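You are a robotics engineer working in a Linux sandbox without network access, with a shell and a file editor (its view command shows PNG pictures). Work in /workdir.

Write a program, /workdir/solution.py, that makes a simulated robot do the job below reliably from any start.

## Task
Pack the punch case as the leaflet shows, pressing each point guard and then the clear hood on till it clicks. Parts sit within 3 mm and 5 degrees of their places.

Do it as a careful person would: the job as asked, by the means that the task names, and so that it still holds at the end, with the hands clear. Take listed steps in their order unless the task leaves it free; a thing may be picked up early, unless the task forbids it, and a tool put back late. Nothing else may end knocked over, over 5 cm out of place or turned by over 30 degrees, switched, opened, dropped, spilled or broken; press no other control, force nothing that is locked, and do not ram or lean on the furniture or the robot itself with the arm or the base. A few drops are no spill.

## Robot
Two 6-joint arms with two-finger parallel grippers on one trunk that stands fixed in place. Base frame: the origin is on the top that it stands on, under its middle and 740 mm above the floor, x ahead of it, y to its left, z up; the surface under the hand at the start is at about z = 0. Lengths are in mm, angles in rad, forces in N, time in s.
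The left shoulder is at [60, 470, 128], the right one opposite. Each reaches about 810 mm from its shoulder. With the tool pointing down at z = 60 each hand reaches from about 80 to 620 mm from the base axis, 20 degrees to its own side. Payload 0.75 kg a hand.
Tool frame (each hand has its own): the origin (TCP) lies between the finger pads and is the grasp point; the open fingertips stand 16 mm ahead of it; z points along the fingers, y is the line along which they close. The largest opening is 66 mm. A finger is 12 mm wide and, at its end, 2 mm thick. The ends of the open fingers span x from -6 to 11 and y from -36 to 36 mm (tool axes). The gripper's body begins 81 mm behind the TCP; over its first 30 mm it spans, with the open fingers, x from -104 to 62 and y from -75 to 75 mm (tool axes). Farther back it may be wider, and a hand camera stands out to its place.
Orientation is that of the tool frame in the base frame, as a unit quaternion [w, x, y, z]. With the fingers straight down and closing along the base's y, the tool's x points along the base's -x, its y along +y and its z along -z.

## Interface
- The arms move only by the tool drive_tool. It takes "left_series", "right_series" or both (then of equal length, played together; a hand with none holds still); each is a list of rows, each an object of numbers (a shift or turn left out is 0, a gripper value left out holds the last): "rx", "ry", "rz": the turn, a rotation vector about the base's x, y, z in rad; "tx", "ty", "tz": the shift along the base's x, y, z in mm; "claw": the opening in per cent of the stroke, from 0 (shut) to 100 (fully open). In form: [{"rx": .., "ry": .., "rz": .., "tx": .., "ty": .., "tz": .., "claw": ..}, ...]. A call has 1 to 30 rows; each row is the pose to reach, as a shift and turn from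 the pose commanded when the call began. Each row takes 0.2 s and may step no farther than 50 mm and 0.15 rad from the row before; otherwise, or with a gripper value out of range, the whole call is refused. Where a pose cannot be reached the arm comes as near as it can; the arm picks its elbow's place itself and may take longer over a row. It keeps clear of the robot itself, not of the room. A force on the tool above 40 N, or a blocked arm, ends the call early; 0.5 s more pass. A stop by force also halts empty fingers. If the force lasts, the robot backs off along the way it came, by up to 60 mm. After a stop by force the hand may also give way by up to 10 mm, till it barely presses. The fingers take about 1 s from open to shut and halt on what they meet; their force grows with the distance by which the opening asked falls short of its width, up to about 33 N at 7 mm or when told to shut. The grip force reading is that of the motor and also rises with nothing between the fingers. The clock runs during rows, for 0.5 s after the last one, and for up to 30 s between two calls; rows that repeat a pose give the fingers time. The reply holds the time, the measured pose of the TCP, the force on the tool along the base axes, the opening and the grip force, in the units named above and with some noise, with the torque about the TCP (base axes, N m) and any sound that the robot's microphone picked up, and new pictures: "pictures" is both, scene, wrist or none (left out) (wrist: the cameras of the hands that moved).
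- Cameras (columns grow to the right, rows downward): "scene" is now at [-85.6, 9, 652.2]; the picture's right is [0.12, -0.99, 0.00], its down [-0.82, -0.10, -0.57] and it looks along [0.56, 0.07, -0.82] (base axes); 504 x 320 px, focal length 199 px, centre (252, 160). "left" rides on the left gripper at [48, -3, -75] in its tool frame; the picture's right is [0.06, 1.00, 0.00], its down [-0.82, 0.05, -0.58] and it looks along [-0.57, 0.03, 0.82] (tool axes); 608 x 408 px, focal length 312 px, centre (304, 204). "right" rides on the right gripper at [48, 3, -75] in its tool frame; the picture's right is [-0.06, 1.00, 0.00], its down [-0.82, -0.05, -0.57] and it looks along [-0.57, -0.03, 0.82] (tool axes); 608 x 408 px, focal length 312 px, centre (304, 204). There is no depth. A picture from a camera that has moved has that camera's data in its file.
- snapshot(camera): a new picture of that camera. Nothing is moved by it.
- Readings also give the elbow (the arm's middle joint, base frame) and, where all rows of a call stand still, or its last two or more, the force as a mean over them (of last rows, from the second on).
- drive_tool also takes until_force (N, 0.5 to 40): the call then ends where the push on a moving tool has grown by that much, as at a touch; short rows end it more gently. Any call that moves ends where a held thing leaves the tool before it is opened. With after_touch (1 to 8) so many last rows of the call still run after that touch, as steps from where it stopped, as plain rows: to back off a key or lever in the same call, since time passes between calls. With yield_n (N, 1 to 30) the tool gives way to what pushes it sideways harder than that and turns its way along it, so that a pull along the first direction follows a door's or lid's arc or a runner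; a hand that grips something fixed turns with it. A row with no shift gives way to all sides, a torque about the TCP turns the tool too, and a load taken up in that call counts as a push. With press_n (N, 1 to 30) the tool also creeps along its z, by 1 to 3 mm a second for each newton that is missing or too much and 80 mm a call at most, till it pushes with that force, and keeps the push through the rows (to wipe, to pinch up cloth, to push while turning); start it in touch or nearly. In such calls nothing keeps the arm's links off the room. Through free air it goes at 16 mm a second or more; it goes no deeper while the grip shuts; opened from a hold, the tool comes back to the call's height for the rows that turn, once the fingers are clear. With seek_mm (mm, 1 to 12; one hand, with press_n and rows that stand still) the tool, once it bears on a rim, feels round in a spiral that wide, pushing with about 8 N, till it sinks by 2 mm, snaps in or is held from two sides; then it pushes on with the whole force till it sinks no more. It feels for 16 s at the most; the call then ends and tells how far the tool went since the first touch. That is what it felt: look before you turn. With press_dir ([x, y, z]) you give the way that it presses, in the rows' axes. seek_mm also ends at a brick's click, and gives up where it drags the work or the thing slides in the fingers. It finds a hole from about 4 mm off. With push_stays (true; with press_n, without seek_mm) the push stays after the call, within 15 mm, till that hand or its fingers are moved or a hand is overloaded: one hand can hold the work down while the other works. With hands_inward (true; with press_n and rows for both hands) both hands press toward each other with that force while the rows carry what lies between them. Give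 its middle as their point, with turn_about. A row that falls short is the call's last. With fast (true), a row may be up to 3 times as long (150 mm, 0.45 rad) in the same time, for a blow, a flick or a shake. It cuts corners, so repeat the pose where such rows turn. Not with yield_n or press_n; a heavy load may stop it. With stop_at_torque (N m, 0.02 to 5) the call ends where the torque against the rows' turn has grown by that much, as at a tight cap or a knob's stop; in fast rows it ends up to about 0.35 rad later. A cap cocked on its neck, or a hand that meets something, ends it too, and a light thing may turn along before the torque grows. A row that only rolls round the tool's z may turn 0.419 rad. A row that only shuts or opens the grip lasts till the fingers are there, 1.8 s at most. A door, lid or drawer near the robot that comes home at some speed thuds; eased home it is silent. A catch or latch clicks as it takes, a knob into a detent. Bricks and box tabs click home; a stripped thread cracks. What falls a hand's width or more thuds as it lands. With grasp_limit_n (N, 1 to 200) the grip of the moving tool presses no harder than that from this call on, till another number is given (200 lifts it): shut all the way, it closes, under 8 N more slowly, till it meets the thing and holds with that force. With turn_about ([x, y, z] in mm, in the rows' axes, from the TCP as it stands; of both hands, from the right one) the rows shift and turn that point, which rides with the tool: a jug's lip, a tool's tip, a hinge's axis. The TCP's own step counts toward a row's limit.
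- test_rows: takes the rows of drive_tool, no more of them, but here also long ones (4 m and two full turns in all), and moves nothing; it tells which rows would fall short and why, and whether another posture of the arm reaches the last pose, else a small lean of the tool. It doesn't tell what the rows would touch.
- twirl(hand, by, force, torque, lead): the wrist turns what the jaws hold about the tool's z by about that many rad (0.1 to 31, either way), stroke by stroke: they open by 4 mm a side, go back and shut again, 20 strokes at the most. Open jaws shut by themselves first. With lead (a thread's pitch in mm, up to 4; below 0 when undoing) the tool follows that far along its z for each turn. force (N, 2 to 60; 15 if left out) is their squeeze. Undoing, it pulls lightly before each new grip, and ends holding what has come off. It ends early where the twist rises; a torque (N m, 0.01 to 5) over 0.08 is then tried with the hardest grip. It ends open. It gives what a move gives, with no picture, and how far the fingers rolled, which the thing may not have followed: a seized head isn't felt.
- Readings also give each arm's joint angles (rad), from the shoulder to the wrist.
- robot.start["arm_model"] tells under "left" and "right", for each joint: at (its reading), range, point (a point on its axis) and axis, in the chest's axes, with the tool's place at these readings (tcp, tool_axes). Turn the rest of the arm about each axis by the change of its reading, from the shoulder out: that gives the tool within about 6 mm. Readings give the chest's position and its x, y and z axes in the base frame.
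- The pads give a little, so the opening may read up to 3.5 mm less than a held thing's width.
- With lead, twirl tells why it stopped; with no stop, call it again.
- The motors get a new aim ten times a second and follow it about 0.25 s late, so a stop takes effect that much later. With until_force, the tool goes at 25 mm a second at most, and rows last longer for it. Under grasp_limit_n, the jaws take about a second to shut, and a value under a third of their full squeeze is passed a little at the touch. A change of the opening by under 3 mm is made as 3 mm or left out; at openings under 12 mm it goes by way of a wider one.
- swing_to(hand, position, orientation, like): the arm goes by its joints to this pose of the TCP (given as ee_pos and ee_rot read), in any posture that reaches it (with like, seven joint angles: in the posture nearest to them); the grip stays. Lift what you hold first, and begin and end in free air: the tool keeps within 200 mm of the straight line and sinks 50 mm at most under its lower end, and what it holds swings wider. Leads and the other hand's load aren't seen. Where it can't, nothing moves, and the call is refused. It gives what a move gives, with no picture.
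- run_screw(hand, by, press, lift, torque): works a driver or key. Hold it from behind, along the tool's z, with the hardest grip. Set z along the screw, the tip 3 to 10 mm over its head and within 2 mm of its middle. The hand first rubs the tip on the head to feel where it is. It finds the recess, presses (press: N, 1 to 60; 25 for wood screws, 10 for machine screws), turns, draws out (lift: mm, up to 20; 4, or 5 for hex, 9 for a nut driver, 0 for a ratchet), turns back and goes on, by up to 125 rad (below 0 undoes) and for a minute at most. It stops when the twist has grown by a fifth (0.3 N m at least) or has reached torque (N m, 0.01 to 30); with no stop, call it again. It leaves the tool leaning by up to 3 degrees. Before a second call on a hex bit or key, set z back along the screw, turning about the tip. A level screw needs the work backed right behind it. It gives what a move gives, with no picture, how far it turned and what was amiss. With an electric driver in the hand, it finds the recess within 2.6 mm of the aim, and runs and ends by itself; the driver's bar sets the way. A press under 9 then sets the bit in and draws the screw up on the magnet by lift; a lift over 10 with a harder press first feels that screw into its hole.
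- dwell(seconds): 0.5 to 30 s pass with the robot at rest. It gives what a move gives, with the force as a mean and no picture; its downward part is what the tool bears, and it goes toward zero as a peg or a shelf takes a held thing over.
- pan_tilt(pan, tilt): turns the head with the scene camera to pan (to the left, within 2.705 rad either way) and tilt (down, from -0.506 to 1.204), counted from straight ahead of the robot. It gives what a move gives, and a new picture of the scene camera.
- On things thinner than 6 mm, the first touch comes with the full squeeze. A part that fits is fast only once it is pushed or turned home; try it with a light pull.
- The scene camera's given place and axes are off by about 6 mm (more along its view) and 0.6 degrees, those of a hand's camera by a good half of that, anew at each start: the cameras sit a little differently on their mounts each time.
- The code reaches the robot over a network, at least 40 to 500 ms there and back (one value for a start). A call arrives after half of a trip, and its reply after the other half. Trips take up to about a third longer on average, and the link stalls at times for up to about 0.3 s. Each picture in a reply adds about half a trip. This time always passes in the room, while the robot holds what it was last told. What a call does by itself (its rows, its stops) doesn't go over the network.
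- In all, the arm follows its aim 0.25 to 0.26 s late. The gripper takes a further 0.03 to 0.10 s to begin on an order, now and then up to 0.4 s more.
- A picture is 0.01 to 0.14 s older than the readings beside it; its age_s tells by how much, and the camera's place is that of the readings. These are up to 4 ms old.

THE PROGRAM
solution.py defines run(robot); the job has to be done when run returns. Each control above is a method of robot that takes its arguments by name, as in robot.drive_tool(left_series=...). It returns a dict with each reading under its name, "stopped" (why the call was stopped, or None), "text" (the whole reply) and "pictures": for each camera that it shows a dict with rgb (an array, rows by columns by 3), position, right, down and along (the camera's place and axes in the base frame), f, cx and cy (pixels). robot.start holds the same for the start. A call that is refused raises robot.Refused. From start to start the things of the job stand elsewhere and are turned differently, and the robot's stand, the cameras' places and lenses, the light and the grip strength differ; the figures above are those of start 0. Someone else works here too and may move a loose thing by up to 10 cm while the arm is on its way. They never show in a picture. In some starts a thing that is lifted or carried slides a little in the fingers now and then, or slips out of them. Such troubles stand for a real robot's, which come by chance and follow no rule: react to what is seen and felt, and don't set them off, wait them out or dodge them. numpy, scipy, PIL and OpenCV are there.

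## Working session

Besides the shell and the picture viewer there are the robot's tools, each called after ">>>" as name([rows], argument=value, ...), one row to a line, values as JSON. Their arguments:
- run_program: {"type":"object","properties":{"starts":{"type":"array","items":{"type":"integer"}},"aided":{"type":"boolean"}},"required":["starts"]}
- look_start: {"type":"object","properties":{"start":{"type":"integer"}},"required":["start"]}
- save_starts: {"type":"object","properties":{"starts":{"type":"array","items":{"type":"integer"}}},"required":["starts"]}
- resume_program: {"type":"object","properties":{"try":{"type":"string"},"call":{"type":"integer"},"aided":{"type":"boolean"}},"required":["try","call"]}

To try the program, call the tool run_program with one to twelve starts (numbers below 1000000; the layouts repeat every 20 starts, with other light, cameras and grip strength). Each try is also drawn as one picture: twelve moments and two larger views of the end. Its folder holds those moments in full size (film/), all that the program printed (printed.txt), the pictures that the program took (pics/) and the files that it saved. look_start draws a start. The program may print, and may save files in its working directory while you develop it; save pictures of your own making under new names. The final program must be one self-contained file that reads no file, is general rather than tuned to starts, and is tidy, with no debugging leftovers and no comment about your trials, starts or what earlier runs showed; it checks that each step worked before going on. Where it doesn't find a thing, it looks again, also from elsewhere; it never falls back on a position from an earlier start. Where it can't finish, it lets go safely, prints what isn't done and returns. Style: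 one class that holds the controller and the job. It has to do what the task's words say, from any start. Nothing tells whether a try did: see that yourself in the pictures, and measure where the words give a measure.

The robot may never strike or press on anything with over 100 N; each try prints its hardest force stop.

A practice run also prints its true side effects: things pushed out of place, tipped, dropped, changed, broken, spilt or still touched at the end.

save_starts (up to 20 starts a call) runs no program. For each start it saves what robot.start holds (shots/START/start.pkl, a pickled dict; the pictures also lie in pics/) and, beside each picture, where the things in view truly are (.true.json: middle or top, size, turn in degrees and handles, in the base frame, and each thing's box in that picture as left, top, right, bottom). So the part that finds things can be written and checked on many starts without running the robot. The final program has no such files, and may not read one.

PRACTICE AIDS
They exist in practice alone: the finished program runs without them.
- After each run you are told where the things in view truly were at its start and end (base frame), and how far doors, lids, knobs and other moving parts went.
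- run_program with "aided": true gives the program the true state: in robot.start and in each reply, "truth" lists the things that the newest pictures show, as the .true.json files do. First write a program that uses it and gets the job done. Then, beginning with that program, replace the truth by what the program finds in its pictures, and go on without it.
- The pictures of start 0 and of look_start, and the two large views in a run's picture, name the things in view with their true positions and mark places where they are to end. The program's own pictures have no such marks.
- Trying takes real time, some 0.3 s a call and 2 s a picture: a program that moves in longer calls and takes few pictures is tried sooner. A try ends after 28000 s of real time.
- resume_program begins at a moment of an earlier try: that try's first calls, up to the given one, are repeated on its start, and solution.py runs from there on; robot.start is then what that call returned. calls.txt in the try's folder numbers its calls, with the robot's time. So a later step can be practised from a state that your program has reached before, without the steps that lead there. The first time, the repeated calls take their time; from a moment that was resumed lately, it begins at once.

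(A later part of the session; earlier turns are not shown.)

```bash
cd /workdir; cat src/g_find.py src/h_grasp.py
```

```text
# ---------------------------------------------------------------- finding things

def views_of(point, views, blockers, count):
    """The nearest few pictures that show this point."""
    views = [view for view in views if visible(view, point[None], blockers)[0]]
    return sorted(views, key=lambda view: norm(view.at - point))[:count]


def freshness(ways, point, views):
    """How far each of these directions from a point is from those of the pictures, up to a limit."""
    return np.min([np.full(len(ways), 0.8)] + [angle(ways, view.at - point) for view in views], 0)


def summits(height, least, size):
    """Indices of the local highs of a map, the highest first."""
    tops = np.argwhere((height >= cv2.dilate(height, np.ones((size, size)))) & (height > least))
    return tops[np.argsort(-height[tuple(tops.T)])]


def find_leaflet(views):
    """The leaflet, by its lower edge and its sides."""
    def poses(x, y, yaw):
        axes = rot_z(yaw * DEG) @ rot_y(30 * DEG)
        return np.c_[x, y, 0 * x + 2] + LEAFLET.size[2] * axes[..., 2], axes

    x, y, yaw = grid(np.arange(150, 290, 2.5), [0.0], np.arange(-12, 12.1, 1))
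    best = likeness(LEAFLET, *poses(x, y, yaw), views).argmax()
    along, x, yaw = grid(np.arange(-130, 131, 2.5), x[best] + np.array([-2, 0, 2]), yaw[best] + np.array([-0.7, 0, 0.7]))
    centres, axes = poses(x - along * np.sin(yaw * DEG), along, yaw)
    best = likeness(LEAFLET, centres, axes, views).argmax()
    leaflet = new_thing(LEAFLET, centres[best], axes[best])
    return fit_pose(leaflet, views, spread_of([0.2, 0.2, 2], [4, 4, 0.5]), (4, 3, 2), FIXTURES)


def hood_near(centre, yaw, lying, views, blockers):
    """The hood, standing or on its side, near this pose; or None. Which way it opens is left open."""
    near, half = views_of(centre + 12 * UP, views, blockers, 8), HOOD.size[0 if lying else 2]

    def poses(centre, yaw, way, shift, turned):
        centres = centre * [1, 1, 0] + shift[:, None] * rot_z(yaw)[:, way]
        centres[:, 2] = ground(centres, [BOARD]) + half
        axes = rot_z(yaw + turned) @ rot_y(lying * np.pi / 2)
        corners = centres[:, None] + HOOD.edges[0, ::6] @ back(axes)
        free = np.min([gap_to(solid, corners).min(-1) for solid in off_floor(blockers)], 0) > -4
        return centres, axes, likeness(HOOD, centres, axes, near) * free

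    found = []
    for reach, far, step, swing in ((30, 30, 1.5, 6), (8, 120, 1.5, 3), (6, 8, 1, 3)) if near else ():
        along = np.arange(-far, far + 0.1, step)
        shift, turned = np.meshgrid(np.arange(-reach, reach + 0.1, step), np.linspace(-swing, swing, 17) * DEG)
        scores = poses(centre, yaw, 0, shift.ravel(), turned.ravel())[2].reshape(shift.shape)
        for i, j in [(8, shift.shape[1] // 2), *summits(np.float32(scores), 0.05, 5)[:2]]:
            centres, axes, likely = poses(centre + shift[i, j] * heading(yaw), yaw + turned[i, j], 1, along, 0 * along)
            hood = new_thing(HOOD, centres[likely.argmax()], axes[0])
            fit_pose(hood, views, spread_of([0.3, 0.3, 2], [3, 3, 0.5]), (3, 2, 1.5, 1.5), blockers)
            hood.support += likeness(HOOD, hood.centre[None], hood.axes[None], near)[0]
            found.append(hood)
        found.sort(key=lambda hood: -hood.support)
        centre, yaw = found[0].centre, lengthwise(found[0])
    return found[0] if found and found[0].support > 0.58 else None


def find_hood(views, leaflet, blockers):
    """The hood, as a milky block with edges; or None."""
    step = 3.0
    x, y = np.arange(-360, 330, step), np.arange(-500, 501, step)
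    around = np.stack(grid(*[np.arange(-42, 43) * step] * 2), -1).reshape(85, 85, 2)
    yaws, found = np.arange(-90, 90, 2) * DEG, []
    for lying in (False, True):
        half = HOOD.size[::-1] if lying else HOOD.size
        points = np.stack(grid(x, y, [2 * half[2] + 6]), -1).reshape(len(x), len(y), 3)
        votes = np.array([shares(balanced(view, project(view, points)))[..., MILKY] for view in views])
        seen = np.array([in_sight(view, project(view, points)) for view in views])
        milky = (((votes * seen).sum(0) / (seen.sum(0) + 0.7)) ** 2).astype(np.float32)
        milky[(points - leaflet.centre) @ leaflet.axes[:, 0] > -25] = 0.3
        matches = []
        for yaw in yaws:
            beyond = (np.abs(around @ rot_z(yaw)[:2, :2]) - half[:2]).max(-1)
            inside, border = beyond < 0, (beyond > 3) & (beyond < 18)
            pattern = inside / inside.sum() - 0.7 * border / border.sum()
            matches.append(cv2.matchTemplate(milky, pattern.astype(np.float32), cv2.TM_CCORR))
        for i, j in summits(np.max(matches, 0), 0.1, 11)[:2]:
            centre, yaw = np.array([x[i + 42], y[j + 42], half[2]]), yaws[np.array(matches)[:, i, j].argmax()]
            found.append(hood_near(centre, yaw, lying, views, blockers))
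    return max(filter(None, found), key=lambda hood: hood.support, default=None)


def rest_poses(kind, spot, tilt):
    """Poses in which a part may rest at this tilt, with its first piece near the spot."""
    yaws = np.arange(0, 1 if tilt == 0 else 180 if tilt == 90 and kind not in PUNCHES else 360, 15) * DEG
    dx, dy, yaw = grid(*[np.arange(-15, 15.1, 3) if kind is CANISTER else np.arange(-7.5, 7.6, 2.5)] * 2, yaws)
    axes = rot_z(yaw) @ rot_y(tilt * DEG)
    centres = np.c_[spot[0] + dx, spot[1] + dy, 0 * dx] - kind.pieces[0][2] * axes[..., 2] * [1, 1, 0]
    below = centres - (0 < tilt < 90) * kind.half * axes[..., 2]
    floor = ground(below, [BOARD] if kind in PUNCHES and tilt == 0 else FIXTURES)
    centres[:, 2] = floor + kind.half * np.cos(tilt * DEG) + kind.radius * np.sin(tilt * DEG)
    return centres, axes


def can_rest(kind, centres, axes, solids):
    """False for poses in which a part would cut into a solid, or lean on nothing."""
    along, points = skin_of(kind)[:, 2], centres[:, None] + skin_of(kind) @ back(axes)
    in_rack = (gap_to(RACK, centres - kind.half * axes[..., 2]) < 0) & (axes[:, 2, 2] > 0.95) & (kind in PUNCHES)
    gaps = np.min([gap_to(solid, points) + 99 * (in_rack[:, None] & (solid is RACK)) for solid in solids], 0)
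    rise = axes[:, 2, 2:]
    held_up = np.where(along * rise >= 0, gaps, 99).min(1) < 4
    return (gaps.min(1) > -4) & (held_up | (np.abs(rise[:, 0]) > 0.97) | (np.abs(rise[:, 0]) < 0.2))


def identify(spot, options, views, solids):
    """The part, of these kinds at these tilts, that best explains the pictures near a spot; or None."""
    views, tries = views_of(spot, views, solids, 6), []
    near = [solid for solid in solids if gap_to(solid, spot) < 90 or solid is TABLE]
    for kind, tilt in options if views else ():
        centres, axes = rest_poses(kind, spot, tilt)
        able = can_rest(kind, centres, axes, near)
        if not able.any():
            continue
        centres, axes, flat = centres[able], axes[able], tilt in (0, 90)
        scores = likeness(kind, centres, axes, views[:4])
        other_way = scores * (axes[:, :, 2] @ axes[scores.argmax(), :, 2] < 0.5)
        for some in (scores, other_way):
            if some.max() > max(0.15, 0.7 * scores.max()):
                part = new_thing(kind, centres[some.argmax()], axes[some.argmax()])
                fit_pose(part, views, spread_of([0.4, 0.4, 10], [4, 4, 0.7]) if flat else spread_of(12, 4), (4, 2.5, 1.5, 1), solids)
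                if can_rest(kind, part.centre[None], part.axes[None], near)[0]:
                    part.support -= 0.06 * (not flat)
                    tries.append(part)
    return max((part for part in tries if part.support > 0.35), key=lambda part: part.support, default=None)


def rests(kinds, *tilts):
    return [(kind, tilt) for kind in kinds for tilt in tilts]


# What to look for in each colour at each height over the ground, and at which tilts it may rest.
LAYERS = [(RED, 9, rests(GUARDS[:1], 0, 50, 90)), (GREEN, 11, rests(GUARDS[2:], 0, 50, 90)),
          (YELLOW, 55, rests(PUNCHES, 0)), (YELLOW, 10, rests(GUARDS[1:2], 0, 50, 90) + rests(PUNCHES, 90)),
          (WHITE, 20, rests([CANISTER], 0, 60, 90))]


def paint_out(views, thing):
    """Copies of the pictures in which a part's own pixels no longer count."""
    copies = [Bag(**{**vars(view), "clear": view.clear.copy()}) for view in views]
    for view in copies:
        if depth(view, thing.centre) > 60:
            points = outline(thing.kind, thing.centre, thing.axes, view.at)[0]
            cv2.fillConvexPoly(view.clear, cv2.convexHull(np.int32(np.rint(project(view, points)))), 0)
    return copies


def spots_of(colour, height, views, blockers):
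    """The places at this height over the ground on whose colour the pictures agree."""
    x, y = np.arange(-300, 240, 3.0), np.arange(-460, 461, 3.0)
    points = np.stack(grid(x, y, [height]), -1)
    points[:, 2] += ground(points, [BOARD] if height > 50 else FIXTURES)
    votes = np.array([shares(balanced(view, project(view, points)))[:, colour] for view in views])
    some = (votes > 0.5).any(0)
    gaps = np.min([gap_to(solid, points[some]) for solid in blockers if solid is not RACK], 0)
    some[some] = gaps > (7 if colour == WHITE else 3)
    if colour == WHITE:
        some &= votes.sum(0) > 0.4 * sum(in_sight(view, project(view, points)) for view in views)
    seen = np.array([visible(view, points[some], blockers) for view in views])
    agree = np.zeros(len(points), np.float32)
    agree[some] = (votes[:, some] * seen).sum(0) / (seen.sum(0) + 0.4)
    agree = agree.reshape(len(x), len(y))
    agree = cv2.GaussianBlur(agree, (0, 0), 2.0 if colour == WHITE else 0.9) - 0.5 * cv2.GaussianBlur(agree, (0, 0), 7)
    return [points[i * len(y) + j] for i, j in summits(agree, 0.27, 5)[:14]]


def find_parts(views, solids):
    """The parts that the pictures show among the solids that are known."""
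    def taken(point, things):
        return any(gap_to(solid, point) < 3 for thing in things for solid in solids_of(thing))

    sure, doubtful = [], []
    for colour, height, options in LAYERS:
        blockers = solids + [solid for thing in sure for solid in solids_of(thing)]
        for spot in spots_of(colour, height, views, blockers):
            part = None if taken(spot, sure) else identify(spot, options, views, blockers)
            if part:
                (sure if part.support > 0.65 else doubtful).append(part)
    found = []
    for part in sorted(sure + doubtful, key=lambda part: -part.support * part.sought ** 0.2):
        support, blockers = part.support, solids + [solid for thing in found for solid in solids_of(thing)]
        fit_pose(part, views_of(part.centre, views, solids, 6), spread_of(0.3, 0.3), (1,), blockers)
        part.support = min(support, part.support)
        least = 0.6 if gap_to(BLOCK, part.centre) < 13 else 0.5 if part.kind is CANISTER else 0.38
        if part.support > least and not taken(part.centre, found):
            found.append(part)
            views = paint_out(views, part)
    return found


# ---------------------------------------------------------------- ways to hold a thing

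PAD_MIDDLE, GAPE = 4.0, 11.0
FINGERTIP = np.array([PAD_MIDDLE, 0.0, 16.0])


def holds_of(kind):
    """Families of poses of a thing in the tool's frame, each with the width between the pads."""
    def family(width, axes, deep, grip_at, worth, roll_step):
        return Bag(centre=np.c_[0 * deep + PAD_MIDDLE, 0 * deep, deep] - grip_at * axes[..., 2], axes=axes,
                   width=width, worth=worth - 0.5 * (deep - 7), rolls=np.arange(0, 360, roll_step) * DEG)

    if kind is HOOD:
        lean = np.array([0, 12, 24, 36, -12, -24, -36]) * DEG
        return [family(2 * HOOD.size[0], rot_y(np.pi - lean) @ rot_z(np.pi / 2), np.full(7, 7.0), HOOD.grip_at, 0, 180)]
    leans, depths = np.array([0, 12, 24, 33, 41, 49, 57, 66, 78, 90, 114, 123, 131, 139]) * DEG, np.array([7, 9.5, 11.5])
    lean, deep = grid(np.r_[leans, -leans[1:]], depths)
    families = [family(2 * kind.radius, rot_y(np.pi - lean), deep, kind.grip_at, 0, 10)]
    if 2 * kind.half + GAPE < STROKE:
        way, deep = grid((-1, 1), depths)
        families.append(family(2 * kind.half, rot_x(way * np.pi / 2), deep, 0.0, -2, 10))
    return families


def tool_for(centre, axes, hold_centre, hold_axes):
    """The tool's pose that gives a thing this pose when it is held in this way."""
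    tool = axes @ back(hold_axes)
    return centre - apply(tool, hold_centre), tool


def way_out(axes):
    """The steepest way up on which open fingers pass what lies between them."""
    return unit(UP - axes[..., 1] * axes[..., 2:, 1])


def stances(arm, pose, holds, solids, slack=0.0, chance=lambda shape: 0.0):
    """For each hold the worth of the best way to have the thing at this pose, and its axes in that way."""
    rolled = pose.axes @ rot_z(holds.rolls)
    tcp, axes = tool_for(pose.centre, rolled, holds.centre[:, None], holds.axes[:, None])
    q, balls = joints_for(arm, tcp, axes), np.vstack([finger_balls(holds.width + GAPE), GRIPPER])
    balls[:, 3] += np.maximum(-balls[:, 2], 0) / 35 - slack
    joints = joint_room(q) + 0.03 * slack
    able = (joints > 0) & (np.abs(axes[..., 2, 1]) < 0.55 + 0.03 * slack)
    able[able] = clearance(true_arm(arm, q[able]), balls, FLOORS, 1.0) > 0.7
    room = np.full(able.shape, 10.0)
    for rise in (0, 22, 50):
        higher = joints_for(arm, tcp + rise * way_out(axes), axes)
        joints = np.minimum(joints, joint_room(higher) + 0.03 * slack)
        able &= joints > 0
        room[able] = np.minimum(room[able], clearance(true_arm(arm, higher[able]), balls, off_floor(solids), 10.0))
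        able &= room > 1
    tilt = angle(axes[..., 2], -UP) / (45 * DEG)
    worth = 6 * np.log(np.maximum(room, 1)) + 12 * np.minimum(joints, 0.35) - 3 * tilt ** 2 - 8 * np.abs(axes[..., 2, 1])
    worth = np.where(able, worth - 0.3 * np.abs(q[..., 5]) + chance(able.shape), -np.inf)
    return Bag(arm=arm, holds=holds, worth=worth.max(1), axes=rolled[worth.argmax(1)])


def best_move(here, there):
    """The best way to take a thing, given the stances where it is and where it is to go; or None."""
    moves = []
    for a, b in zip(here, there):
        worth = a.worth + b.worth + a.holds.worth
        k = worth.argmax()
        if worth[k] > -np.inf:
            moves.append(Bag(worth=worth[k], arm=a.arm, axes=a.axes[k],
                             hold=Bag(centre=a.holds.centre[k], axes=a.holds.axes[k], width=a.holds.width)))
    return max(moves, key=lambda move: move.worth, default=None)


def lowest_pose(place):
    """The pose at which a thing is let go at a place."""
    return Bag(centre=place.centre + getattr(place, "steps", [0])[-1] * UP, axes=place.axes)


# The hood on its side is too wide for one hand. Both press their open fingertips on its ends and roll it.
SPREAD, SQUEEZE = 24.0, 18.0
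LEADING_TIP = np.array([-3.0, 0.0, 15.5])
ROLLING_SPOTS = np.stack(grid((-85.0, 82.0), (0.0, -30.0, 30.0), [BOARD_TOP]), -1)


def rolled_onto(hood, spot, roll):
    """The hood as it rests square on a spot after a roll about its length."""
    axes = rot_y(roll) @ rot_z(-lengthwise(hood)) @ hood.axes
    return new_thing(HOOD, spot + np.abs(axes[2]) @ HOOD.size * UP, axes)


def hood_way(hood, spot, roll):
    """Legs of rows (place, yaw, roll) that lift the hood, take it square over a spot, roll it and set it down."""
    end, yaw, low = rolled_onto(hood, spot, roll).centre, lengthwise(hood), spot[2] + 64
    high = low + 76 * (spot[0] * hood.centre[0] < 0)
    corners = np.array([[*hood.centre, yaw, 0], [*hood.centre[:2], high, yaw, 0], [*spot[:2], high, 0, 0],
                        [*spot[:2], low, 0, 0], [*spot[:2], low, 0, roll], [*(end + 7 * UP), 0, roll], [*end, 0, roll]])
    return [np.linspace(a, b, int(norm((b - a) / [7, 7, 6, 0.04, 0.04])) + 3)
            for a, b in zip(corners, corners[1:]) if (a != b).any()]


def end_hold(hand, rows, lean, tip_over, out=0.0):
    """Poses of a tool whose fingertips are on, or so far off, the hood's end along these rows."""
    level = rot_z(rows[:, 3])
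    axes = level @ rot_y(rows[:, 4] + tip_over) @ tool_axes(SIDE[hand] * np.pi / 2, lean)
    middle = rows[:, :3] + apply(level @ rot_y(rows[:, 4]), 4 * UP)
    return middle - SIDE[hand] * (HOOD.size[1] + out) * level[..., 1] - axes @ LEADING_TIP, axes
```

```bash
cd /workdir; cat src/m_motion.py src/n_look.py
```

```text
# ---------------------------------------------------------------- the controller and the job

SAFE_HEIGHT, PATIENCE = 110.0, 6
PECKS = np.vstack([size * heading(np.array(ways) * DEG)[:, :2] for size, ways in
                   ((0, (0, 0)), (1.4, (0, 180, 60, 240, 120, 300)), (2.6, (0, 180, 90, 270, 45, 225, 135, 315)))])
PARKED = np.array([0.5, -0.83, 2.0, 0.0, 1.9, 0.0])


class Stuck(Exception):
    """The step in hand cannot go on as planned."""


class Lost(Stuck):
    """A thing is not where it was thought to be."""


class Packer:
    """Drives both arms, keeps track of what lies where, and packs the case."""

    def __init__(self, robot):
        self.robot, self.troubles = robot, (Stuck, robot.Refused, np.linalg.LinAlgError, ValueError)
        self.random = np.random.default_rng(0)
        self.reply, self.trouble = robot.start, None
        self.world = Bag(origin=np.zeros(3), axes=np.eye(3))
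        self.arms = [self.new_arm(hand) for hand in HANDS]
        self.leaflet, self.hood, self.loose, self.packed = None, None, [], {}
        self.views, self.clicks, self.done, self.setbacks = [], 0, set(), 0

    def new_arm(self, hand):
        start = self.robot.start
        q, lens = read_joints(hand, start), new_view(start["pictures"][hand])
        a = forward(hand, q)
        return Bag(hand=hand, world=self.world, q=q, aim=q, aim_known=False, sag=np.zeros(6), way=np.zeros(6),
                   friction=FRICTION.copy(), opening=start[hand + "_opening"], held=None, hold=None,
                   gain=np.ones(3, np.float32), board_colours=[],
                   lens=lens, lens_at=(lens.at - a.tcp) @ a.axes, lens_axes=a.axes.T @ lens.axes,
                   fit=np.zeros(18), spread=np.diag(CALIBRATION_SPREAD ** 2), sights=[])

    def other(self, arm):
        return self.arms[arm is self.arms[0]]

    # ------------------------------------------------------------ moving

    def note(self, reply):
        """Takes in the readings of a reply."""
        for arm in self.arms:
            arm.q, arm.opening = read_joints(arm.hand, reply), reply[arm.hand + "_opening"]
        self.reply = reply
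        self.clicks += any(sound in str(reply.get("heard")) for sound in ("snap", "click"))

    def drive(self, aims, opening=None, pictures=None):
        """Plays rows of joint aims, given as (arm, rows) pairs. False if the call was stopped."""
        aims = in_short_steps(aims)
        done, count = 0, len(aims[0][1])
        while done < count:
            series, size = {}, 30
            for arm, rows in aims:
                now, then = forward(arm.hand, arm.aim), forward(arm.hand, rows[done:done + 30])
                series[arm.hand] = np.c_[then.tcp - now.tcp, turn_of(then.axes @ now.axes.T)]
                size = min(size, np.r_[norm(series[arm.hand][:, 3:]) > 2.0, True].argmax())
            options = {"pictures": pictures} if pictures and done + size == count else {}
            claw = {} if opening is None else {"claw": float(np.clip(100 * opening / STROKE, 0, 100))}
            for hand, rows in series.items():
                options[hand + "_series"] = [dict(zip(("tx", "ty", "tz", "rx", "ry", "rz"), row), **claw)
                                             for row in rows[:size].tolist()]
            self.note(self.robot.drive_tool(**options))
            done += size
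            self.trouble = self.reply["stopped"] or ("out of reach" in self.reply["text"] and "the arm falls short")
            for arm, rows in aims:
                arm.aim = arm.q if self.trouble else rows[done - 1]
                arm.aim_known &= not self.trouble
            if self.trouble:
                return False
        return True

    def leads(self, arm, path):
        """Aims that lead each joint along the path against its friction, then let it rest."""
        steps, way = np.diff(np.vstack([arm.q, path]), axis=0), np.zeros((len(path) + 1, 6))
        for i, step in enumerate(steps):
            way[i + 1] = np.where(np.abs(step) > 2e-5, np.sign(step), way[i])
        path = np.vstack([arm.q, path, [path[-1]] * 3])
        lead = np.vstack([way[1], way[1:], way[-1], way[-1], np.zeros(6)]) * arm.friction
        return path + droop(arm.hand, path) + arm.sag + lead, way[-1]

    def follow(self, arm, path, free=True, **options):
        """Takes the joints along a path. In free air the miss at its end teaches the next move."""
        path = np.atleast_2d(path)
        (aims, way), far = self.leads(arm, path), np.abs(path[-1] - arm.q).max() > 0.15
        if not self.drive([(arm, aims)], **options):
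            raise Stuck(self.trouble)
        if free and np.abs(path[-1] - arm.q).max() > 0.06:
            arm.aim_known = False
        if free:
            miss = np.clip(path[-1] - arm.q, -0.02, 0.02)
            arm.sag = np.clip(arm.sag + (0.8 if far else 0.6) * miss, -0.04, 0.04)
            turned = (way * arm.way < 0) & (not far)
            arm.friction = np.clip(arm.friction + 0.2 * miss * way * turned, 0.6 * FRICTION, 1.6 * FRICTION)
        arm.way = np.where(way != 0, way, arm.way)

    def grip(self, arm, opening, **options):
        """Moves the fingers alone."""
        if not self.drive([(arm, np.array([arm.aim] * 3))], opening, **options):
            raise Stuck(self.trouble)

    def straight(self, arm, tcp, axes, step=6.0, start=None):
        """Joint rows that take the tool on a straight line."""
        now = true_arm(arm, arm.q if start is None else start)
        twist = turn_of(axes @ now.axes.T)
        count = int(max(norm(tcp - now.tcp) / step, norm(twist) / (0.01 * step))) + 1
        share = np.arange(1, count + 1)[:, None] / count
        return joints_for(arm, now.tcp + (tcp - now.tcp) * share, turn(twist * share) @ now.axes)

    def slide(self, arm, tcp, axes, step=6.0, **options):
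        path = self.straight(arm, tcp, axes, step)
        if joint_room(path).min() < -0.08 or np.abs(np.diff(np.vstack([arm.q, path]), axis=0)).max() > 0.3:
            raise Stuck("out of reach")
        self.follow(arm, path, **options)

    def slope(self, arm, q, point):
        """How a point that rides with the tool shifts, and how the tool turns, with each joint."""
        shift, twist = np.split(jacobian(arm.hand, q + arm.fit[:6]).T, 2, axis=1)
        shift, twist = shift @ self.world.axes, twist @ self.world.axes
        return np.c_[shift + cross(twist, true_arm(arm, q).axes @ point), twist].T

    def push(self, arm, q, point, force):
        """How far the aims must lead the joints for a point on the tool to push with this force."""
        return force @ self.slope(arm, q, point)[:3] / STIFFNESS

    def settle(self, arm, tcp, axes, point=np.zeros(3), level=0.5, height=1.0, tilt=1.2 * DEG, tries=8):
        """Nudges a point that rides with the tool to where it would be in this pose of the tool."""
        weight, sag = 1 / np.array([level, level, height, tilt, tilt, tilt]), arm.sag
        for attempt in range(tries + 1):
            now = true_arm(arm, arm.q)
            miss = np.r_[tcp + (axes - now.axes) @ point - now.tcp, turn_of(axes @ now.axes.T)] * weight
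            worst = max(norm(miss[:2]), abs(miss[2]), norm(miss[3:]))
            if worst < 1 + 0.08 * attempt or attempt == tries:
                return worst
            slope = self.slope(arm, arm.q, point)
            if norm(slope[:3] @ (arm.sag - sag)) > 9 or norm(miss / weight * [1, 1, 1, 80, 80, 80]) > 30:
                arm.sag = sag
                raise Stuck("the hand is held off its place")
            goal = arm.q + best_nudge(slope * weight[:, None], miss, SCATTER)
            count = int(np.abs(goal - arm.q).max() / 0.02) + 1
            self.follow(arm, np.linspace(arm.q, goal, count + 1)[1:])

    # ------------------------------------------------------------ keeping clear

    def scenery(self, *without):
        """All solids but the arms, what they hold, and these things."""
        without += tuple(arm.held for arm in self.arms)
        things = [self.leaflet, self.hood, *self.loose, *self.packed.values()]
        solids = FIXTURES + robot_stand(self.world) + ([] if self.leaflet else [BACK_OF_TABLE])
        return solids + [solid for thing in things if thing and not any(thing is other for other in without)
                         for solid in solids_of(thing)]

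    def solids(self, arm, *without):
        """All that this arm has to keep clear of."""
        other = self.other(arm)
        solids = self.scenery(*without) + out_of_bounds(self.world) + arm_solids(true_arm(other, other.q), other.opening)
        return solids + (solids_of(self.in_hand(other)) if other.held else [])

    def in_hand(self, arm):
        """The held thing, at the pose that the arm now gives it."""
        now = true_arm(arm, arm.q)
        arm.held.centre, arm.held.axes = now.tcp + now.axes @ arm.hold.centre, now.axes @ arm.hold.axes
        return arm.held

    def balls(self, arm, opening=None):
        """The balls that cover the hand and what it holds."""
        balls = [finger_balls(arm.opening if opening is None else opening), GRIPPER]
        return np.vstack(balls + ([held_balls(arm.held.kind, arm.hold.centre, arm.hold.axes)] if arm.held else []))

    def room(self, arm, q, balls=None, solids=None):
        """The arm's clearance at each of these joint angles; far below zero where it can't go."""
        q = np.atleast_2d(q)
        least, able = np.full(len(q), -99.0), joint_room(q) > -0.08
        if able.any():
            least[able] = clearance(true_arm(arm, q[able]), self.balls(arm) if balls is None else balls,
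                                    self.solids(arm) if solids is None else solids)
        return least

    def route(self, arm, goal, margin, opening=None):
        """Corners of a path in joint space that keeps the margin, except close to its ends."""
        balls, solids = self.balls(arm, max(arm.opening, opening or 0)), self.solids(arm)
        ends = np.array([arm.q, goal])
        tips, end_room = true_arm(arm, ends).tcp, self.room(arm, ends, balls, solids)

        def raised(q, height):
            return q - np.eye(6)[1] * height / max(norm((forward(arm.hand, q).tcp - shoulder(arm.hand))[:2]), 250)

        def tucked(q):
            return np.r_[q[0], -0.5, 1.6, 0.5 * q[3], 1.5, q[5]]

        def shortfall(corners):
            path = np.vstack([np.linspace(a, b, int(np.abs(b - a).max() / 0.05) + 3)
                              for a, b in zip([arm.q] + corners, corners)])
            away = norm(true_arm(arm, path).tcp[:, None] - tips)
            need = np.minimum(margin, (np.minimum(end_room, margin) - 1.5 + 0.25 * away).min(1))
            return (need - self.room(arm, path, balls, solids)).max()

        centres, radii = arm_balls(true_arm(arm, ends), balls)
        below = (SAFE_HEIGHT - (centres[..., 2] - radii).min(1)) * (norm(tips[1] - tips[0]) > 70)
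        vias = [[raised(q, height) for q, height in zip(ends, below) if height > 10], []]
        vias += [[raised(q, height) for q in some] for height in (45, 100, 170) for some in (ends[:1], ends[1:], ends)]
        for height in (0, 60):
            vias += [[raised(arm.q, height), *some, raised(goal, height)]
                     for some in ([tucked((arm.q + goal) / 2)], [tucked(arm.q), tucked(goal)])]
        vias += [[raised(arm.q, 50), tucked((arm.q + goal) / 2) + self.random.normal(0, 0.4, 6), raised(goal, 50)]
                 for _ in range(25)]
        best = (0.5 * margin, None)
        for via in vias:
            best = min(best, (shortfall(via + [goal]), via + [goal]), key=lambda pair: pair[0])
            if best[0] <= 0:
                break
        return best[1]

    def travel(self, arm, goal, margin=16.0, opening=None, pictures=None, corners=None):
        """Goes to the joint angles round everything, sending an idle other arm home if it is in the way."""
        corners = corners or self.route(arm, goal, margin, opening)
        if corners is None and goal is not PARKED and self.park(self.other(arm)):
            corners = self.route(arm, goal, margin, opening)
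        if corners is None:
            raise Stuck("no way there")
        path = np.vstack([paced(arm.hand, a, b) for a, b in zip([arm.q] + corners, corners)])
        self.follow(arm, path, opening=opening, pictures=pictures if arm.aim_known else None)
        if not arm.aim_known:
            self.renew_aim(arm)
            self.follow(arm, goal, pictures=pictures)

    def renew_aim(self, arm):
        """Gives the arm an absolute aim, from which the rows of later calls count."""
        a = forward(arm.hand, arm.aim)
        x, y, z, w = Rotation.from_matrix(a.axes).as_quat().tolist()
        try:
            self.note(self.robot.swing_to(hand=arm.hand, position=a.tcp.tolist(), orientation=[w, x, y, z],
                                          like=np.insert(arm.aim, 2, 0).tolist()))
            arm.aim_known, arm.sag = not self.reply["stopped"], np.zeros(6)
        except self.robot.Refused:
            pass

    def park(self, arm):
        """Sends the arm home unless it holds something. True if it moved."""
        moves = not arm.held and np.abs(arm.q - PARKED).max() > 0.1
        if moves:
            self.travel(arm, PARKED)
        return moves
    # ------------------------------------------------------------ looking

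    def find_world(self):
        """Parks both arms and finds the board with the scene camera."""
        for arm in self.arms:
            self.follow(arm, paced(arm.hand, arm.q, PARKED), opening=STROKE)
            self.renew_aim(arm)
        for pan, tilt in ((0, 1.05), (0.25, 0.9), (-0.25, 0.9), (0, 1.2)):
            world = locate_world(new_view(self.robot.pan_tilt(pan=pan, tilt=tilt)["pictures"]["scene"]))
            if world:
                self.world.origin, self.world.axes = world.origin, world.axes
                return
        raise Stuck("the board is not to be seen")

    def view_from(self, arm):
        """The hand's picture in the last reply, located in the world."""
        view, other = new_view(self.reply["pictures"][arm.hand]), self.other(arm)
        view.arm, view.q, view.opening = arm, arm.q, arm.opening
        view.clear = finger_mask(arm, arm.opening)
        view.blockers = robot_stand(self.world) + arm_solids(true_arm(other, other.q), other.opening)
        things = [self.hood, *self.packed.values(), *(self.in_hand(some) for some in self.arms if some.held)]
        view.screens = [solid for thing in filter(None, things) for solid in solids_of(thing)]
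        sight = sight_of(arm, view)
        view.rings, view.located = ring_mask(view), sight is not None
        if sight:
            arm.sights.append(sight)
            recalibrate(arm)
            colour = board_colour(view)
            if colour is not None:
                arm.board_colours.append(colour)
                arm.gain = np.float32(BOARD_COLOUR / np.median(arm.board_colours, 0))
        return view

    def picture(self, arm):
        self.grip(arm, None, pictures="wrist")
        return self.view_from(arm)

    def lookouts(self, arm, targets, distances, margin):
        """Postures, with their camera poses, from which the hand's camera has one of the targets in view."""
        pick, count = self.random.uniform, 12000
        axes = tool_axes(pick(-np.pi, np.pi, count), pick(-1.1, 0.9, count))
        sights = axes @ rot_y(-pick(0.35, 0.85, count))
        at = targets[self.random.integers(len(targets), size=count)] - pick(*distances, count)[:, None] * sights[..., 2]
        q = joints_for(arm, at - axes @ arm.lens_at, axes)
        able = np.flatnonzero(joint_room(q) > 0.05)
        able = able[self.room(arm, q[able], self.balls(arm, STROKE)) > margin][:300]
        clear = finger_mask(arm, STROKE)
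        return q[able], [Bag(**{**vars(arm.lens), "at": a, "axes": b, "clear": clear})
                         for a, b in zip(at[able], axes[able] @ arm.lens_axes)]

    def look_from(self, arm, q, corners=None):
        self.travel(arm, q, 22, STROKE, "wrist", corners)
        return self.view_from(arm)

    def vantages(self, arm, thing, points, distances, merit, margin):
        """Postures from which the camera shows these points of a thing, with the worth of each."""
        q, lenses = self.lookouts(arm, points.mean(0)[None], distances, margin)
        if not lenses:
            return []
        eyes = np.array([lens.at for lens in lenses])
        hidden = np.any([hides(solid, eyes[:, None], points) for solid in self.solids(arm, thing)], 0)
        shown = (np.array([in_sight(lens, project(lens, points)) for lens in lenses]) & ~hidden).mean(1)
        anchors = np.array([min(in_sight(lens, project(lens, FIXED_EDGES[0][::4])).sum() / 30, 1) for lens in lenses])
        worth = shown ** 2 * merit(unit(eyes - thing.centre)) * 200 / norm(eyes - thing.centre)
        worth *= (1 + 0.3 * anchors) / (1 + 0.06 * np.abs(q - arm.q).max(1))
        return [(worth[k], arm, q[k]) for k in np.argsort(-worth)[:4]]

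    def look_at(self, arms, thing, distances, merit, margin=22, points=None):
        """A picture of the thing, from the direction of most merit that one of these arms can get to; or None."""
        points = skin(thing) if points is None else points
        options = [option for arm in arms for option in self.vantages(arm, thing, points, distances, merit, margin)]
        for worth, arm, q in sorted(options, key=lambda option: -option[0]):
            corners = worth > 0.01 and self.route(arm, q, 22, STROKE)
            if corners:
                return self.look_from(arm, q, corners)
        return None

    def look_round(self, thing, views):
        """Adds a picture of the thing from a new side. The hood shows best from high up, against the board."""
        distances, steep = ((230, 340), 3) if thing.kind is HOOD else ((160, 260), 0)
        views += filter(None, [self.look_at(self.arms, thing, distances, lambda ways: (1.3 * ways[:, 2]) ** steep
                                            * norm(ways[:, :2]) * (0.1 + freshness(ways, thing.centre, views)))])

    def survey(self, arm, count):
        """Takes pictures of the arm's side of the table, each from where it adds the most."""
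        cells = np.stack(grid(np.arange(-280, 200, 30.0), np.arange(-440, 441, 30.0), [15.0]), -1)
        worth = np.where(gap_to(BOARD, cells) < 100, 1.0, 0.4) * (cells[:, 1] * SIDE[arm.hand] < 60)
        pick = self.random.uniform
        targets = np.c_[pick(-170, 170, 1500), -SIDE[arm.hand] * pick(-20, 360, 1500), np.full(1500, 15)]
        q, lenses = self.lookouts(arm, targets, (250, 330), 38)
        axes, screens = np.array([lens.axes for lens in lenses]), solids_of(self.hood) if self.hood else []

        def shown(view):
            return visible(view, cells, screens) * np.clip((330 / norm(cells - view.at)) ** 3, 0, 1)

        shows = np.array([shown(lens) for lens in lenses])
        anchored = np.array([visible(lens, HOLES).sum() >= 5 and visible(lens, FIXED_EDGES[0]).sum() > 300 for lens in lenses])
        for _ in range(count):
            score = shows @ (worth * 0.45 ** sum((shown(view) for view in self.views), np.zeros(len(cells))))
            for view in self.views:
                score *= np.clip(norm(turn_of(axes @ view.axes.T)) / 0.9, 0.1 if view.arm is arm else 1, 1)
            score *= np.where(anchored | (len(arm.sights) >= 5), 1, 0.01) / (1 + 0.08 * np.abs(q - arm.q).max(1))
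            self.views.append(self.look_from(arm, q[score.argmax()]))
        if len(arm.sights) < 4:
            raise Stuck(f"the {arm.hand} hand's camera does not find the board")
        views = [view for view in self.views if view.arm is arm]
        for view in views:
            view.clear = finger_mask(arm, view.opening)
        if len(arm.sights) <= len(views):
            arm.sights = list(filter(None, (sight_of(arm, view) for view in views)))
            recalibrate(arm)
```

```bash
cd /workdir; cat src/o_stock.py src/p_hands.py
```

```text
    # ------------------------------------------------------------ knowing what lies where

    def take_stock(self):
        """Looks over the whole table and finds the leaflet, the hood and every part anew."""
        self.views = []
        for arm in self.arms:
            self.park(self.other(arm))
            self.survey(arm, 8)
        self.park(self.arms[1])
        self.leaflet = find_leaflet(self.views)
        if len(self.done) >= LAST and self.find_in(LAST, self.views):
            self.hood = None
            return
        self.hood, self.loose = None, []
        for index, slot in enumerate(SLOTS[:LAST]):
            views = views_of(slot.centre + (slot.kind in PUNCHES) * 12 * UP, self.views, self.scenery(), 6)
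            if index not in self.packed or not self.still_there(self.packed[index], views, *self.packed.values()):
                if slot.on is None or slot.on in self.packed:
                    self.find_in(index, views)
                if index not in self.packed:
                    self.done.discard(index)
        self.hood = find_hood(self.views, self.leaflet, self.scenery())
        self.loose = find_parts(self.views, self.scenery())
        for part in self.loose:
            part.views = views_of(part.centre, self.views, self.scenery(part), 3)

    def find_in(self, index, views):
        """Books the slot's thing as packed, be it not yet pressed home, if the pictures show it there."""
        slot = SLOTS[index]
        self.packed.pop(index, None)
        blockers = self.scenery(*self.packed.values(), self.hood) if index == LAST else self.scenery()
        found = [fit_pose(new_thing(slot.kind, slot.centre + height * UP, slot.axes), views,
                          spread_of(1.5, [1, 1, 3]), (3, 2, 1.5, 1), blockers) for height in (0, 4, 8)]
        thing = max(found, key=lambda thing: thing.support)
        self.found_in = thing
        if thing.support > 0.4 and norm((thing.centre - slot.centre)[:2]) < 3 and angle(thing.axes[:, 2], UP) < 5 * DEG:
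            self.packed[index] = thing
        return index in self.packed

    def still_there(self, thing, views, *without):
        """False if the pictures show the thing's place without it."""
        check = fit_pose(Bag(**vars(thing)), views, spread_of(2, 1), (2.5, 1.5), self.scenery(thing, *without))
        return check.sought < 14 or check.support > 0.25

    def inspect(self, part):
        """Looks closely at a loose part: what it is, how it lies, and which end is its top."""
        options = rests(PUNCHES, 0, 90) if part.kind in PUNCHES else rests([part.kind], 0, 55, 90)
        views, earlier, shown = [], part.views[:3], np.zeros(2)

        def merit(ways):
            ends = (np.clip(ways @ part.axes[:, 2:] * [-1, 1], 0, 0.8) ** 2 / (1 + 2 * shown)).max(1) + 0.02
            return (ends if part.kind in GUARDS else norm(ways[:, :2])) * (0.2 + freshness(ways, part.centre, views))

        for _ in range(4):
            view = self.look_at(self.arms, part, (120, 200), merit)
            if not view:
                break
            views.append(view)
            spot = part.centre + part.kind.pieces[0][2] * part.axes[:, 2]
            seen = identify(spot, options, views + earlier, self.scenery(part))
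            if not seen or not self.still_there(seen, [view], part):
                raise Lost(f"the {part.kind.name} is not where it was")
            part.kind, part.centre, part.axes, part.support = seen.kind, seen.centre, seen.axes, seen.support
            part.views, sure = views + earlier[:1], True
            if part.kind in GUARDS:
                bore, shown = hollowness(part, views, self.scenery(part))
                self.facing_seen = (bore, shown)
                bore = np.where(shown > 0.4, bore, 0.06)
                sure = bore.max() > 0.2 or shown.min() > 1 or (shown.max() > 1 and len(views) > 1 and not lies(part))
                if bore[1] > bore[0]:
                    part.axes, shown = part.axes @ rot_y(np.pi), shown[::-1]
            if sure and len(part.views) > 1:
                return
        if not views:
            raise Stuck(f"cannot get a look at the {part.kind.name}")

    def inspect_hood(self):
        """Looks at the loose hood from three sides."""
        hood, views = self.hood, []
        if not hood:
            raise Lost("the hood is not to be seen")
        for _ in range(3):
            self.look_round(hood, views)
        seen = hood_near(hood.centre, lengthwise(hood), lies(hood), views, self.scenery(hood))
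        if not seen:
            raise Lost("the hood is not where it was")
        hood.centre, hood.support, hood.views = seen.centre, seen.support, views
        hood.axes = seen.axes @ rot_y(np.pi * (seen.axes[:, 2] @ hood.axes[:, 2] < 0))
        return hood

    # ------------------------------------------------------------ planning moves

    def chance(self, shape):
        """After setbacks choices are partly left to chance, so that another way gets tried."""
        return self.random.normal(0, min(self.setbacks, 3), shape)

    def choices(self, thing, pose, *without):
        """For both arms and every hold, how well the hand can have the thing at this pose."""
        solids = self.scenery(thing, *without) + out_of_bounds(self.world)
        return [stances(arm, pose, holds, solids, 0, self.chance) for arm in self.arms for holds in holds_of(thing.kind)]

    def ease(self, thing, pose):
        """The worth of the best hold on a thing at this pose."""
        return max(some.worth.max() for some in self.choices(thing, pose))

    def free_spots(self, thing, count, along=np.zeros(3)):
        """Level places on the board or the table with much room for the thing, which reaches so far along."""
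        reach = (HOOD.size[0] if thing.kind is HOOD else thing.kind.half) + 14
        spots = np.stack(grid(np.arange(-210, 121, 10.0), np.arange(-350, 351, 10.0), [0.0]), -1)
        line = np.linspace(-1, 1, 7 if along.any() else 1)[:, None] * along
        heights = ground(spots[:, None] + (line[:, None] + reach * heading(np.arange(8) * np.pi / 4)).reshape(-1, 3))
        spots[:, 2] = heights.max(1)
        room = np.min([gap_to(solid, spots[:, None] + line + height * UP).min(1) for height in (8, 70)
                       for solid in off_floor(self.scenery(thing)) + out_of_bounds(self.world)], 0)
        worth = np.minimum(room, reach + 55) - 0.04 * norm(spots[:, :2]) + 0.5 * spots[:, 2]
        ahead = spots @ self.world.axes[0] + self.world.origin[0] > 80
        able, chosen = (np.ptp(heights, axis=1) == 0) & (room > reach + 8) & ahead, []
        while able.any() and len(chosen) < count:
            chosen.append(spots[able][worth[able].argmax()])
            able &= norm(spots - chosen[-1]) > 110
        return chosen

    def resting_places(self, thing):
        """Free places where the thing may be stood or laid down."""
        kind, turns = thing.kind, rot_z(np.arange(8) * np.pi / 4)
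        if kind is HOOD:
            return [Bag(centre=spot + kind.half * UP, axes=axes) for axes in turns[:4]
                    for spot in self.free_spots(thing, 3, 85 * axes[:, 1])]
        ways = [(np.eye(3), kind.half)] + [(axes @ rot_y(np.pi / 2), kind.radius) for axes in turns if kind is not CANISTER]
        return [Bag(centre=spot + height * UP, axes=axes) for spot in self.free_spots(thing, 5) for axes, height in ways]

    def plan(self, thing, slot, *without):
        """The next move for a thing: to its slot, or else to a place from which it is better taken."""
        here, there = self.choices(thing, thing, *without), self.choices(thing, lowest_pose(slot), *without)
        best = best_move(here, there)
        if best:
            best.to = slot
        if (best and best.worth > 14) or max(some.worth.max() for some in here) == -np.inf:
            return best
        for place in self.resting_places(thing):
            between = self.choices(thing, place, *without)
            first, second = best_move(here, between), best_move(between, there)
            if first:
                both = (first.worth, second.worth if second else -60)
                first.to, first.worth = place, 0.7 * min(both) + 0.3 * max(both) - 12 + 4 * place.axes[2, 2]
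                best = first if not best or first.worth > best.worth else best
        return best

    def target(self, arm, places):
        """The best pose at one of these places for the thing as it now sits in the fingers; or None."""
        holds = Bag(centre=arm.hold.centre[None], axes=arm.hold.axes[None], width=arm.hold.width,
                    rolls=holds_of(arm.held.kind)[0].rolls)
        solids = self.scenery() + out_of_bounds(self.world)
        ways = [(stances(arm, lowest_pose(place), holds, solids, 2, self.chance), place) for place in places]
        ways = [(way.worth[0] - 0.01 * norm(place.centre - arm.held.centre), way, place) for way, place in ways]
        worth, way, place = max(ways, key=lambda row: row[0], default=(-np.inf, None, None))
        return Bag(centre=place.centre.copy(), axes=way.axes[0]) if worth > -np.inf else None

    # ------------------------------------------------------------ taking and putting

    def hover(self, arm, tcp, axes, **options):
        """Travels to a pose of the tool; the other arm leaves first if it is close to there."""
        goal, other = joints_for(arm, tcp, axes), self.other(arm)
        if joint_room(goal) < -0.08:
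            raise Stuck("out of reach")
        if self.room(arm, goal, solids=arm_solids(true_arm(other, other.q), STROKE))[0] < 35:
            self.park(other)
        self.travel(arm, goal, **options)

    def take(self, thing, move):
        """Grips the thing and lifts it."""
        arm, hold, roll = move.arm, move.hold, thing.axes.T @ move.axes
        pads = hold.centre + thing.kind.grip_at * hold.axes[:, 2]
        tcp, axes = tool_for(thing.centre, thing.axes @ roll, hold.centre, hold.axes)
        rise = max(top_of(thing) + 26 - tcp[2], 28)
        self.hover(arm, tcp + rise * way_out(axes), axes, opening=hold.width + 24, pictures="wrist")
        view = self.view_from(arm)
        if not self.still_there(thing, [view]):
            raise Lost(f"the {thing.kind.name} is not where it was")
        fit_pose(thing, thing.views + [view], rest_spread(thing), (1.5, 1), self.scenery(thing))
        tcp, axes = tool_for(thing.centre, thing.axes @ roll, hold.centre, hold.axes)
        self.slide(arm, tcp + 0.7 * rise * way_out(axes), axes, opening=hold.width + GAPE + 4 * (thing.kind is HOOD))
        self.settle(arm, tcp + 0.7 * rise * way_out(axes), axes, pads, 1.5, 3, 2 * DEG)
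        self.slide(arm, tcp + 3 * way_out(axes), axes)
        self.settle(arm, tcp, axes, pads, 0.8, 0.7, 1.2 * DEG if thing.kind is HOOD else 2 * DEG)
        self.grip(arm, 0)
        self.grip(arm, 0)
        if not -3.6 < arm.opening - hold.width < 1:
            raise Lost(f"the fingers did not close on the {thing.kind.name}")
        now, was = true_arm(arm, arm.q), thing.centre
        squared = np.array([0, 1, 0] if abs(hold.axes[1, 2]) > 0.5 else [1, 0, 1])
        arm.held, arm.hold = thing, Bag(centre=(was - now.tcp) @ now.axes * [1, 0, 1], width=hold.width,
                                        axes=align(hold.axes[:, 2], thing.axes[:, 2] @ now.axes * squared) @ hold.axes)
        arm.hold.sure = Bag(**vars(arm.hold))
        self.slide(arm, now.tcp + 40 * UP, now.axes, pictures="wrist")
        self.glance(arm)
        risen = (self.in_hand(arm).centre - was)[2]
        if risen < 6:
            self.let_go(arm)
            raise Lost(f"the {thing.kind.name} slid through the fingers")
        if risen < 30:
            self.slide(arm, now.tcp + (78 - risen) * UP, now.axes)

    def see_hold(self, arm, views):
        """Measures how the thing sits in the fingers, from pictures taken in the present pose. True if it has slid."""
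        thing, now, hold = self.in_hand(arm), true_arm(arm, arm.q), arm.hold
        kind, pivot = thing.kind, now.tcp + now.axes @ [PAD_MIDDLE, 0, 10]
        centre, axes = now.tcp + now.axes @ hold.sure.centre, now.axes @ hold.sure.axes
        if arm.opening < 3:
            raise Lost(f"the {kind.name} has slipped out")
        open_views = [Bag(**{**vars(view), "clear": arm.lens.clear}) if view.arm is arm and kind is not HOOD else view
                      for view in views]

        def score(centres, axes):
            edges = evidence(kind, centres, axes, open_views)[0]
            return edges / 100 if kind is HOOD else edges / 32 + cover(kind, centres, axes, open_views)

        def fitted(centre, axes, slack):
            spread = spread_of([0.7, 2 * slack, 0.7], [0.7 * slack, 0.5, 0.7 * slack], now.axes)
            return fit_pose(Bag(**{**vars(thing), "centre": centre, "axes": axes}), views, spread,
                            (3, 2, 1.5, 1)[slack == 1:], self.scenery(thing, *self.packed.values() if kind is HOOD else ()))

        swings = np.arange(-40, 41, 5) * (0.4 if kind is HOOD else 1) * DEG
        aside, down, swing = grid(np.arange(-14, 14.1, 2), np.arange(-10, min(kind.half + 6, 41), 2), swings)
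        level = unit(cross(now.axes[:, 1], UP))
        shifts = aside[:, None] * level + down[:, None] * cross(now.axes[:, 1], level)
        swings = turn(swing[:, None] * now.axes[:, 1])
        centres = pivot + apply(swings, centre - pivot + shifts)
        k = (score(centres, swings @ axes) - 0.004 * norm(shifts) - 0.1 * np.abs(swing)).argmax()
        poses = [fitted(centre, axes, 1), fitted(thing.centre, thing.axes, 3), fitted(centres[k], swings[k] @ axes, 3)]
        scores = score(np.array([pose.centre for pose in poses]), np.array([pose.axes for pose in poses]))
        scores += np.array([pose.support * pose.sought for pose in poses]) / (poses[0].sought + 20)
        scores -= np.array([0, 0.2, 0.35]) / len(views) ** 1.5
        best = poses[scores.argmax()]
        self.seen_hold = (poses, scores, thing.centre.copy(), thing.axes.copy())
        if len(views) == 1 and best is poses[0]:
            best = Bag(centre=centre, axes=axes)
        hold.centre, hold.axes = (best.centre - now.tcp) @ now.axes, now.axes.T @ best.axes
        if len(views) > 1:
            hold.sure = Bag(centre=hold.centre, axes=hold.axes)
        return norm(best.centre - thing.centre) > 3 or angle(best.axes[:, 2], thing.axes[:, 2]) > 6 * DEG

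    def glance(self, arm):
        """Checks the hold in the hand's last picture, and from the side too if it seems to have slid. True then."""
        slid = self.see_hold(arm, [self.view_from(arm)])
        if slid:
            self.watch(arm)
        return slid

    def watch(self, arm):
        """Measures the hold in pictures from both hands, the other's from across the fingers. True if it has slid."""
        thing, across = self.in_hand(arm), true_arm(arm, arm.q).axes[:, 1]
        points = skin(thing)
        points = np.repeat(points, np.where(points[:, 2] < thing.centre[2] - 2, 4, 1), 0)
        side = self.look_at([self.other(arm)], thing, (230, 340) if thing.kind is HOOD else (150, 300),
                            lambda ways: 0.05 + (ways @ across) ** 2, 26, points)
        return self.see_hold(arm, [self.picture(arm)] + ([side] if side else []))

    def dip(self, arm, q, depth):
        """The step of the shoulder, which moves most smoothly, that lowers the tool by the depth."""
        return np.eye(6)[1] * depth / -jacobian(arm.hand, q)[2, 1]

    def lower(self, arm, depth):
        self.follow(arm, np.linspace(arm.q, arm.q + self.dip(arm, arm.q, depth), int(abs(depth) / 2.5) + 2)[1:], free=False)

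    def over(self, arm, target, height):
        """The tool's pose that holds the thing at this height over its target."""
        return tool_for(target.centre + height * UP, target.axes, arm.hold.centre, arm.hold.axes)

    def height(self, arm, target):
        return self.in_hand(arm).centre[2] - target.centre[2]

    def sink(self, arm, target, heights):
        """Lowers the held thing through these heights over its target, till something bears it."""
        for height in heights:
            self.slide(arm, *self.over(arm, target, height), step=3, free=False)
            if self.height(arm, target) > height + 2.5:
                break

    def bring(self, arm, choices, height):
        """Takes the held thing to this height over a place from the first list that suits its hold.

        The hold is measured on the way, and the way is planned anew if the thing has slid.
        """
        for _ in range(4):
            target = next(filter(None, (self.target(arm, places) for places in choices)), None)
            if not target:
                raise Stuck(f"the {arm.held.kind.name} sits badly in the fingers")
            self.hover(arm, *self.over(arm, target, height + 25), pictures="wrist")
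            if not self.glance(arm):
                self.slide(arm, *self.over(arm, target, height))
                if not self.watch(arm):
                    return target
        raise Stuck(f"the {arm.held.kind.name} keeps sliding in the fingers")

    def set_down(self, arm, place=None):
        """Puts the held thing down on this level place, or on or just over another if that suits the hold no longer."""
        others = [[Bag(centre=some.centre + gap * UP, axes=some.axes) for some in self.resting_places(arm.held)]
                  for gap in (0, 5, 12)]
        target = self.bring(arm, [[place]] * bool(place) + others, 14)
        self.slide(arm, *self.over(arm, target, 7))
        self.settle(arm, *self.over(arm, target, 5), arm.hold.centre, 2, 1, (0.7 if arm.held.kind is HOOD else 1.2) * DEG)
        self.lower(arm, self.height(arm, target) + 1.5)
        self.let_go(arm)

    def insert(self, arm, slot):
        """Brings the held thing into its slot from above, as far as it goes freely. If it bears on a rim, it pecks about."""
        thing, target = arm.held, self.bring(arm, [[slot]], slot.free + 7)
        if slot.free > slot.entry:
            self.settle(arm, *self.over(arm, target, slot.free + 7), arm.hold.centre, 1.2, 3, 0.7 * DEG)
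            self.slide(arm, *self.over(arm, target, slot.entry + 7))
            self.watch(arm)
        across = unit(cross(true_arm(arm, arm.q).axes[:, 1], UP))
        for attempt, (aside, along) in enumerate(PECKS):
            if attempt % 4 == 1 and self.watch(arm):
                target = self.bring(arm, [[slot]], slot.entry + 7) if slot.free == slot.entry else target
            target.centre = slot.centre + aside * across + along * cross(UP, across)
            q = joints_for(arm, *self.over(arm, target, slot.entry))
            above = true_arm(arm, q - self.dip(arm, q, 3))
            foot = arm.hold.centre - thing.kind.half * arm.hold.axes[:, 2]
            self.settle(arm, above.tcp, above.axes, foot, 0.35, 1.2, 0.35 * DEG if thing.kind is HOOD else 1 * DEG)
            self.lower(arm, self.height(arm, target) - slot.entry + 8)
            if self.height(arm, target) < slot.entry - 4:
                self.sink(arm, target, slot.steps)
                return self.let_go(arm)
            self.lower(arm, -8)
        raise Stuck(f"the {thing.kind.name} does not go in")

    def let_go(self, arm):
        """Opens the fingers a little and draws them up."""
        thing, now = self.in_hand(arm), true_arm(arm, arm.q)
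        self.follow(arm, arm.q, free=False)
        self.grip(arm, arm.hold.width + GAPE)
        arm.held, thing.views = None, []
        self.slide(arm, now.tcp + max(top_of(thing) + 30 - now.tcp[2], 30) * way_out(now.axes), now.axes)

    def touch(self, point, depth):
        """Lowers shut fingertips onto a point and aims them this far below it. Returns the arm."""
        arm = min(self.arms, key=lambda arm: norm(true_arm(arm, arm.q).shoulder - point))
        away = point - true_arm(arm, arm.q).shoulder
        for lean in np.arange(0, 25, 4) * DEG:
            axes = tool_axes(np.arctan2(away[1], away[0]), lean)
            tcp = point - axes @ FINGERTIP
            if joints_for(arm, tcp, axes)[2] > 1.15:
                break
        self.hover(arm, tcp + 28 * UP, axes, opening=2)
        self.slide(arm, tcp + 7 * UP, axes)
        self.settle(arm, tcp + 5 * UP, axes, FINGERTIP, 0.8, 1.5, 2 * DEG)
        self.lower(arm, self.fingertip(arm)[2] - point[2] + depth)
        return arm

    def fingertip(self, arm, point=FINGERTIP):
        now = true_arm(arm, arm.q)
        return now.tcp + now.axes @ point

    def rise(self, arm, height):
        now = true_arm(arm, arm.q)
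        self.slide(arm, now.tcp + height * way_out(now.axes), now.axes)

    def press(self, thing, most):
        """Presses on a thing's top, harder and harder, till it clicks or the force is this much."""
        arm, clicks = self.touch(thing.centre + thing.kind.half * thing.axes[:, 2], 1), self.clicks
        touching, give = arm.aim, self.push(arm, arm.q, FINGERTIP, -UP)
        for force in range(6, most + 1, 5):
            aim = touching + force * give
            going = self.drive([(arm, np.vstack([np.linspace(arm.aim, aim, 5)[1:], [aim] * 3]))])
            if self.clicks > clicks or not going:
                break
        self.drive([(arm, np.linspace(arm.aim, touching - self.dip(arm, arm.q, 3), 7)[1:])])
        self.rise(arm, 35)
```

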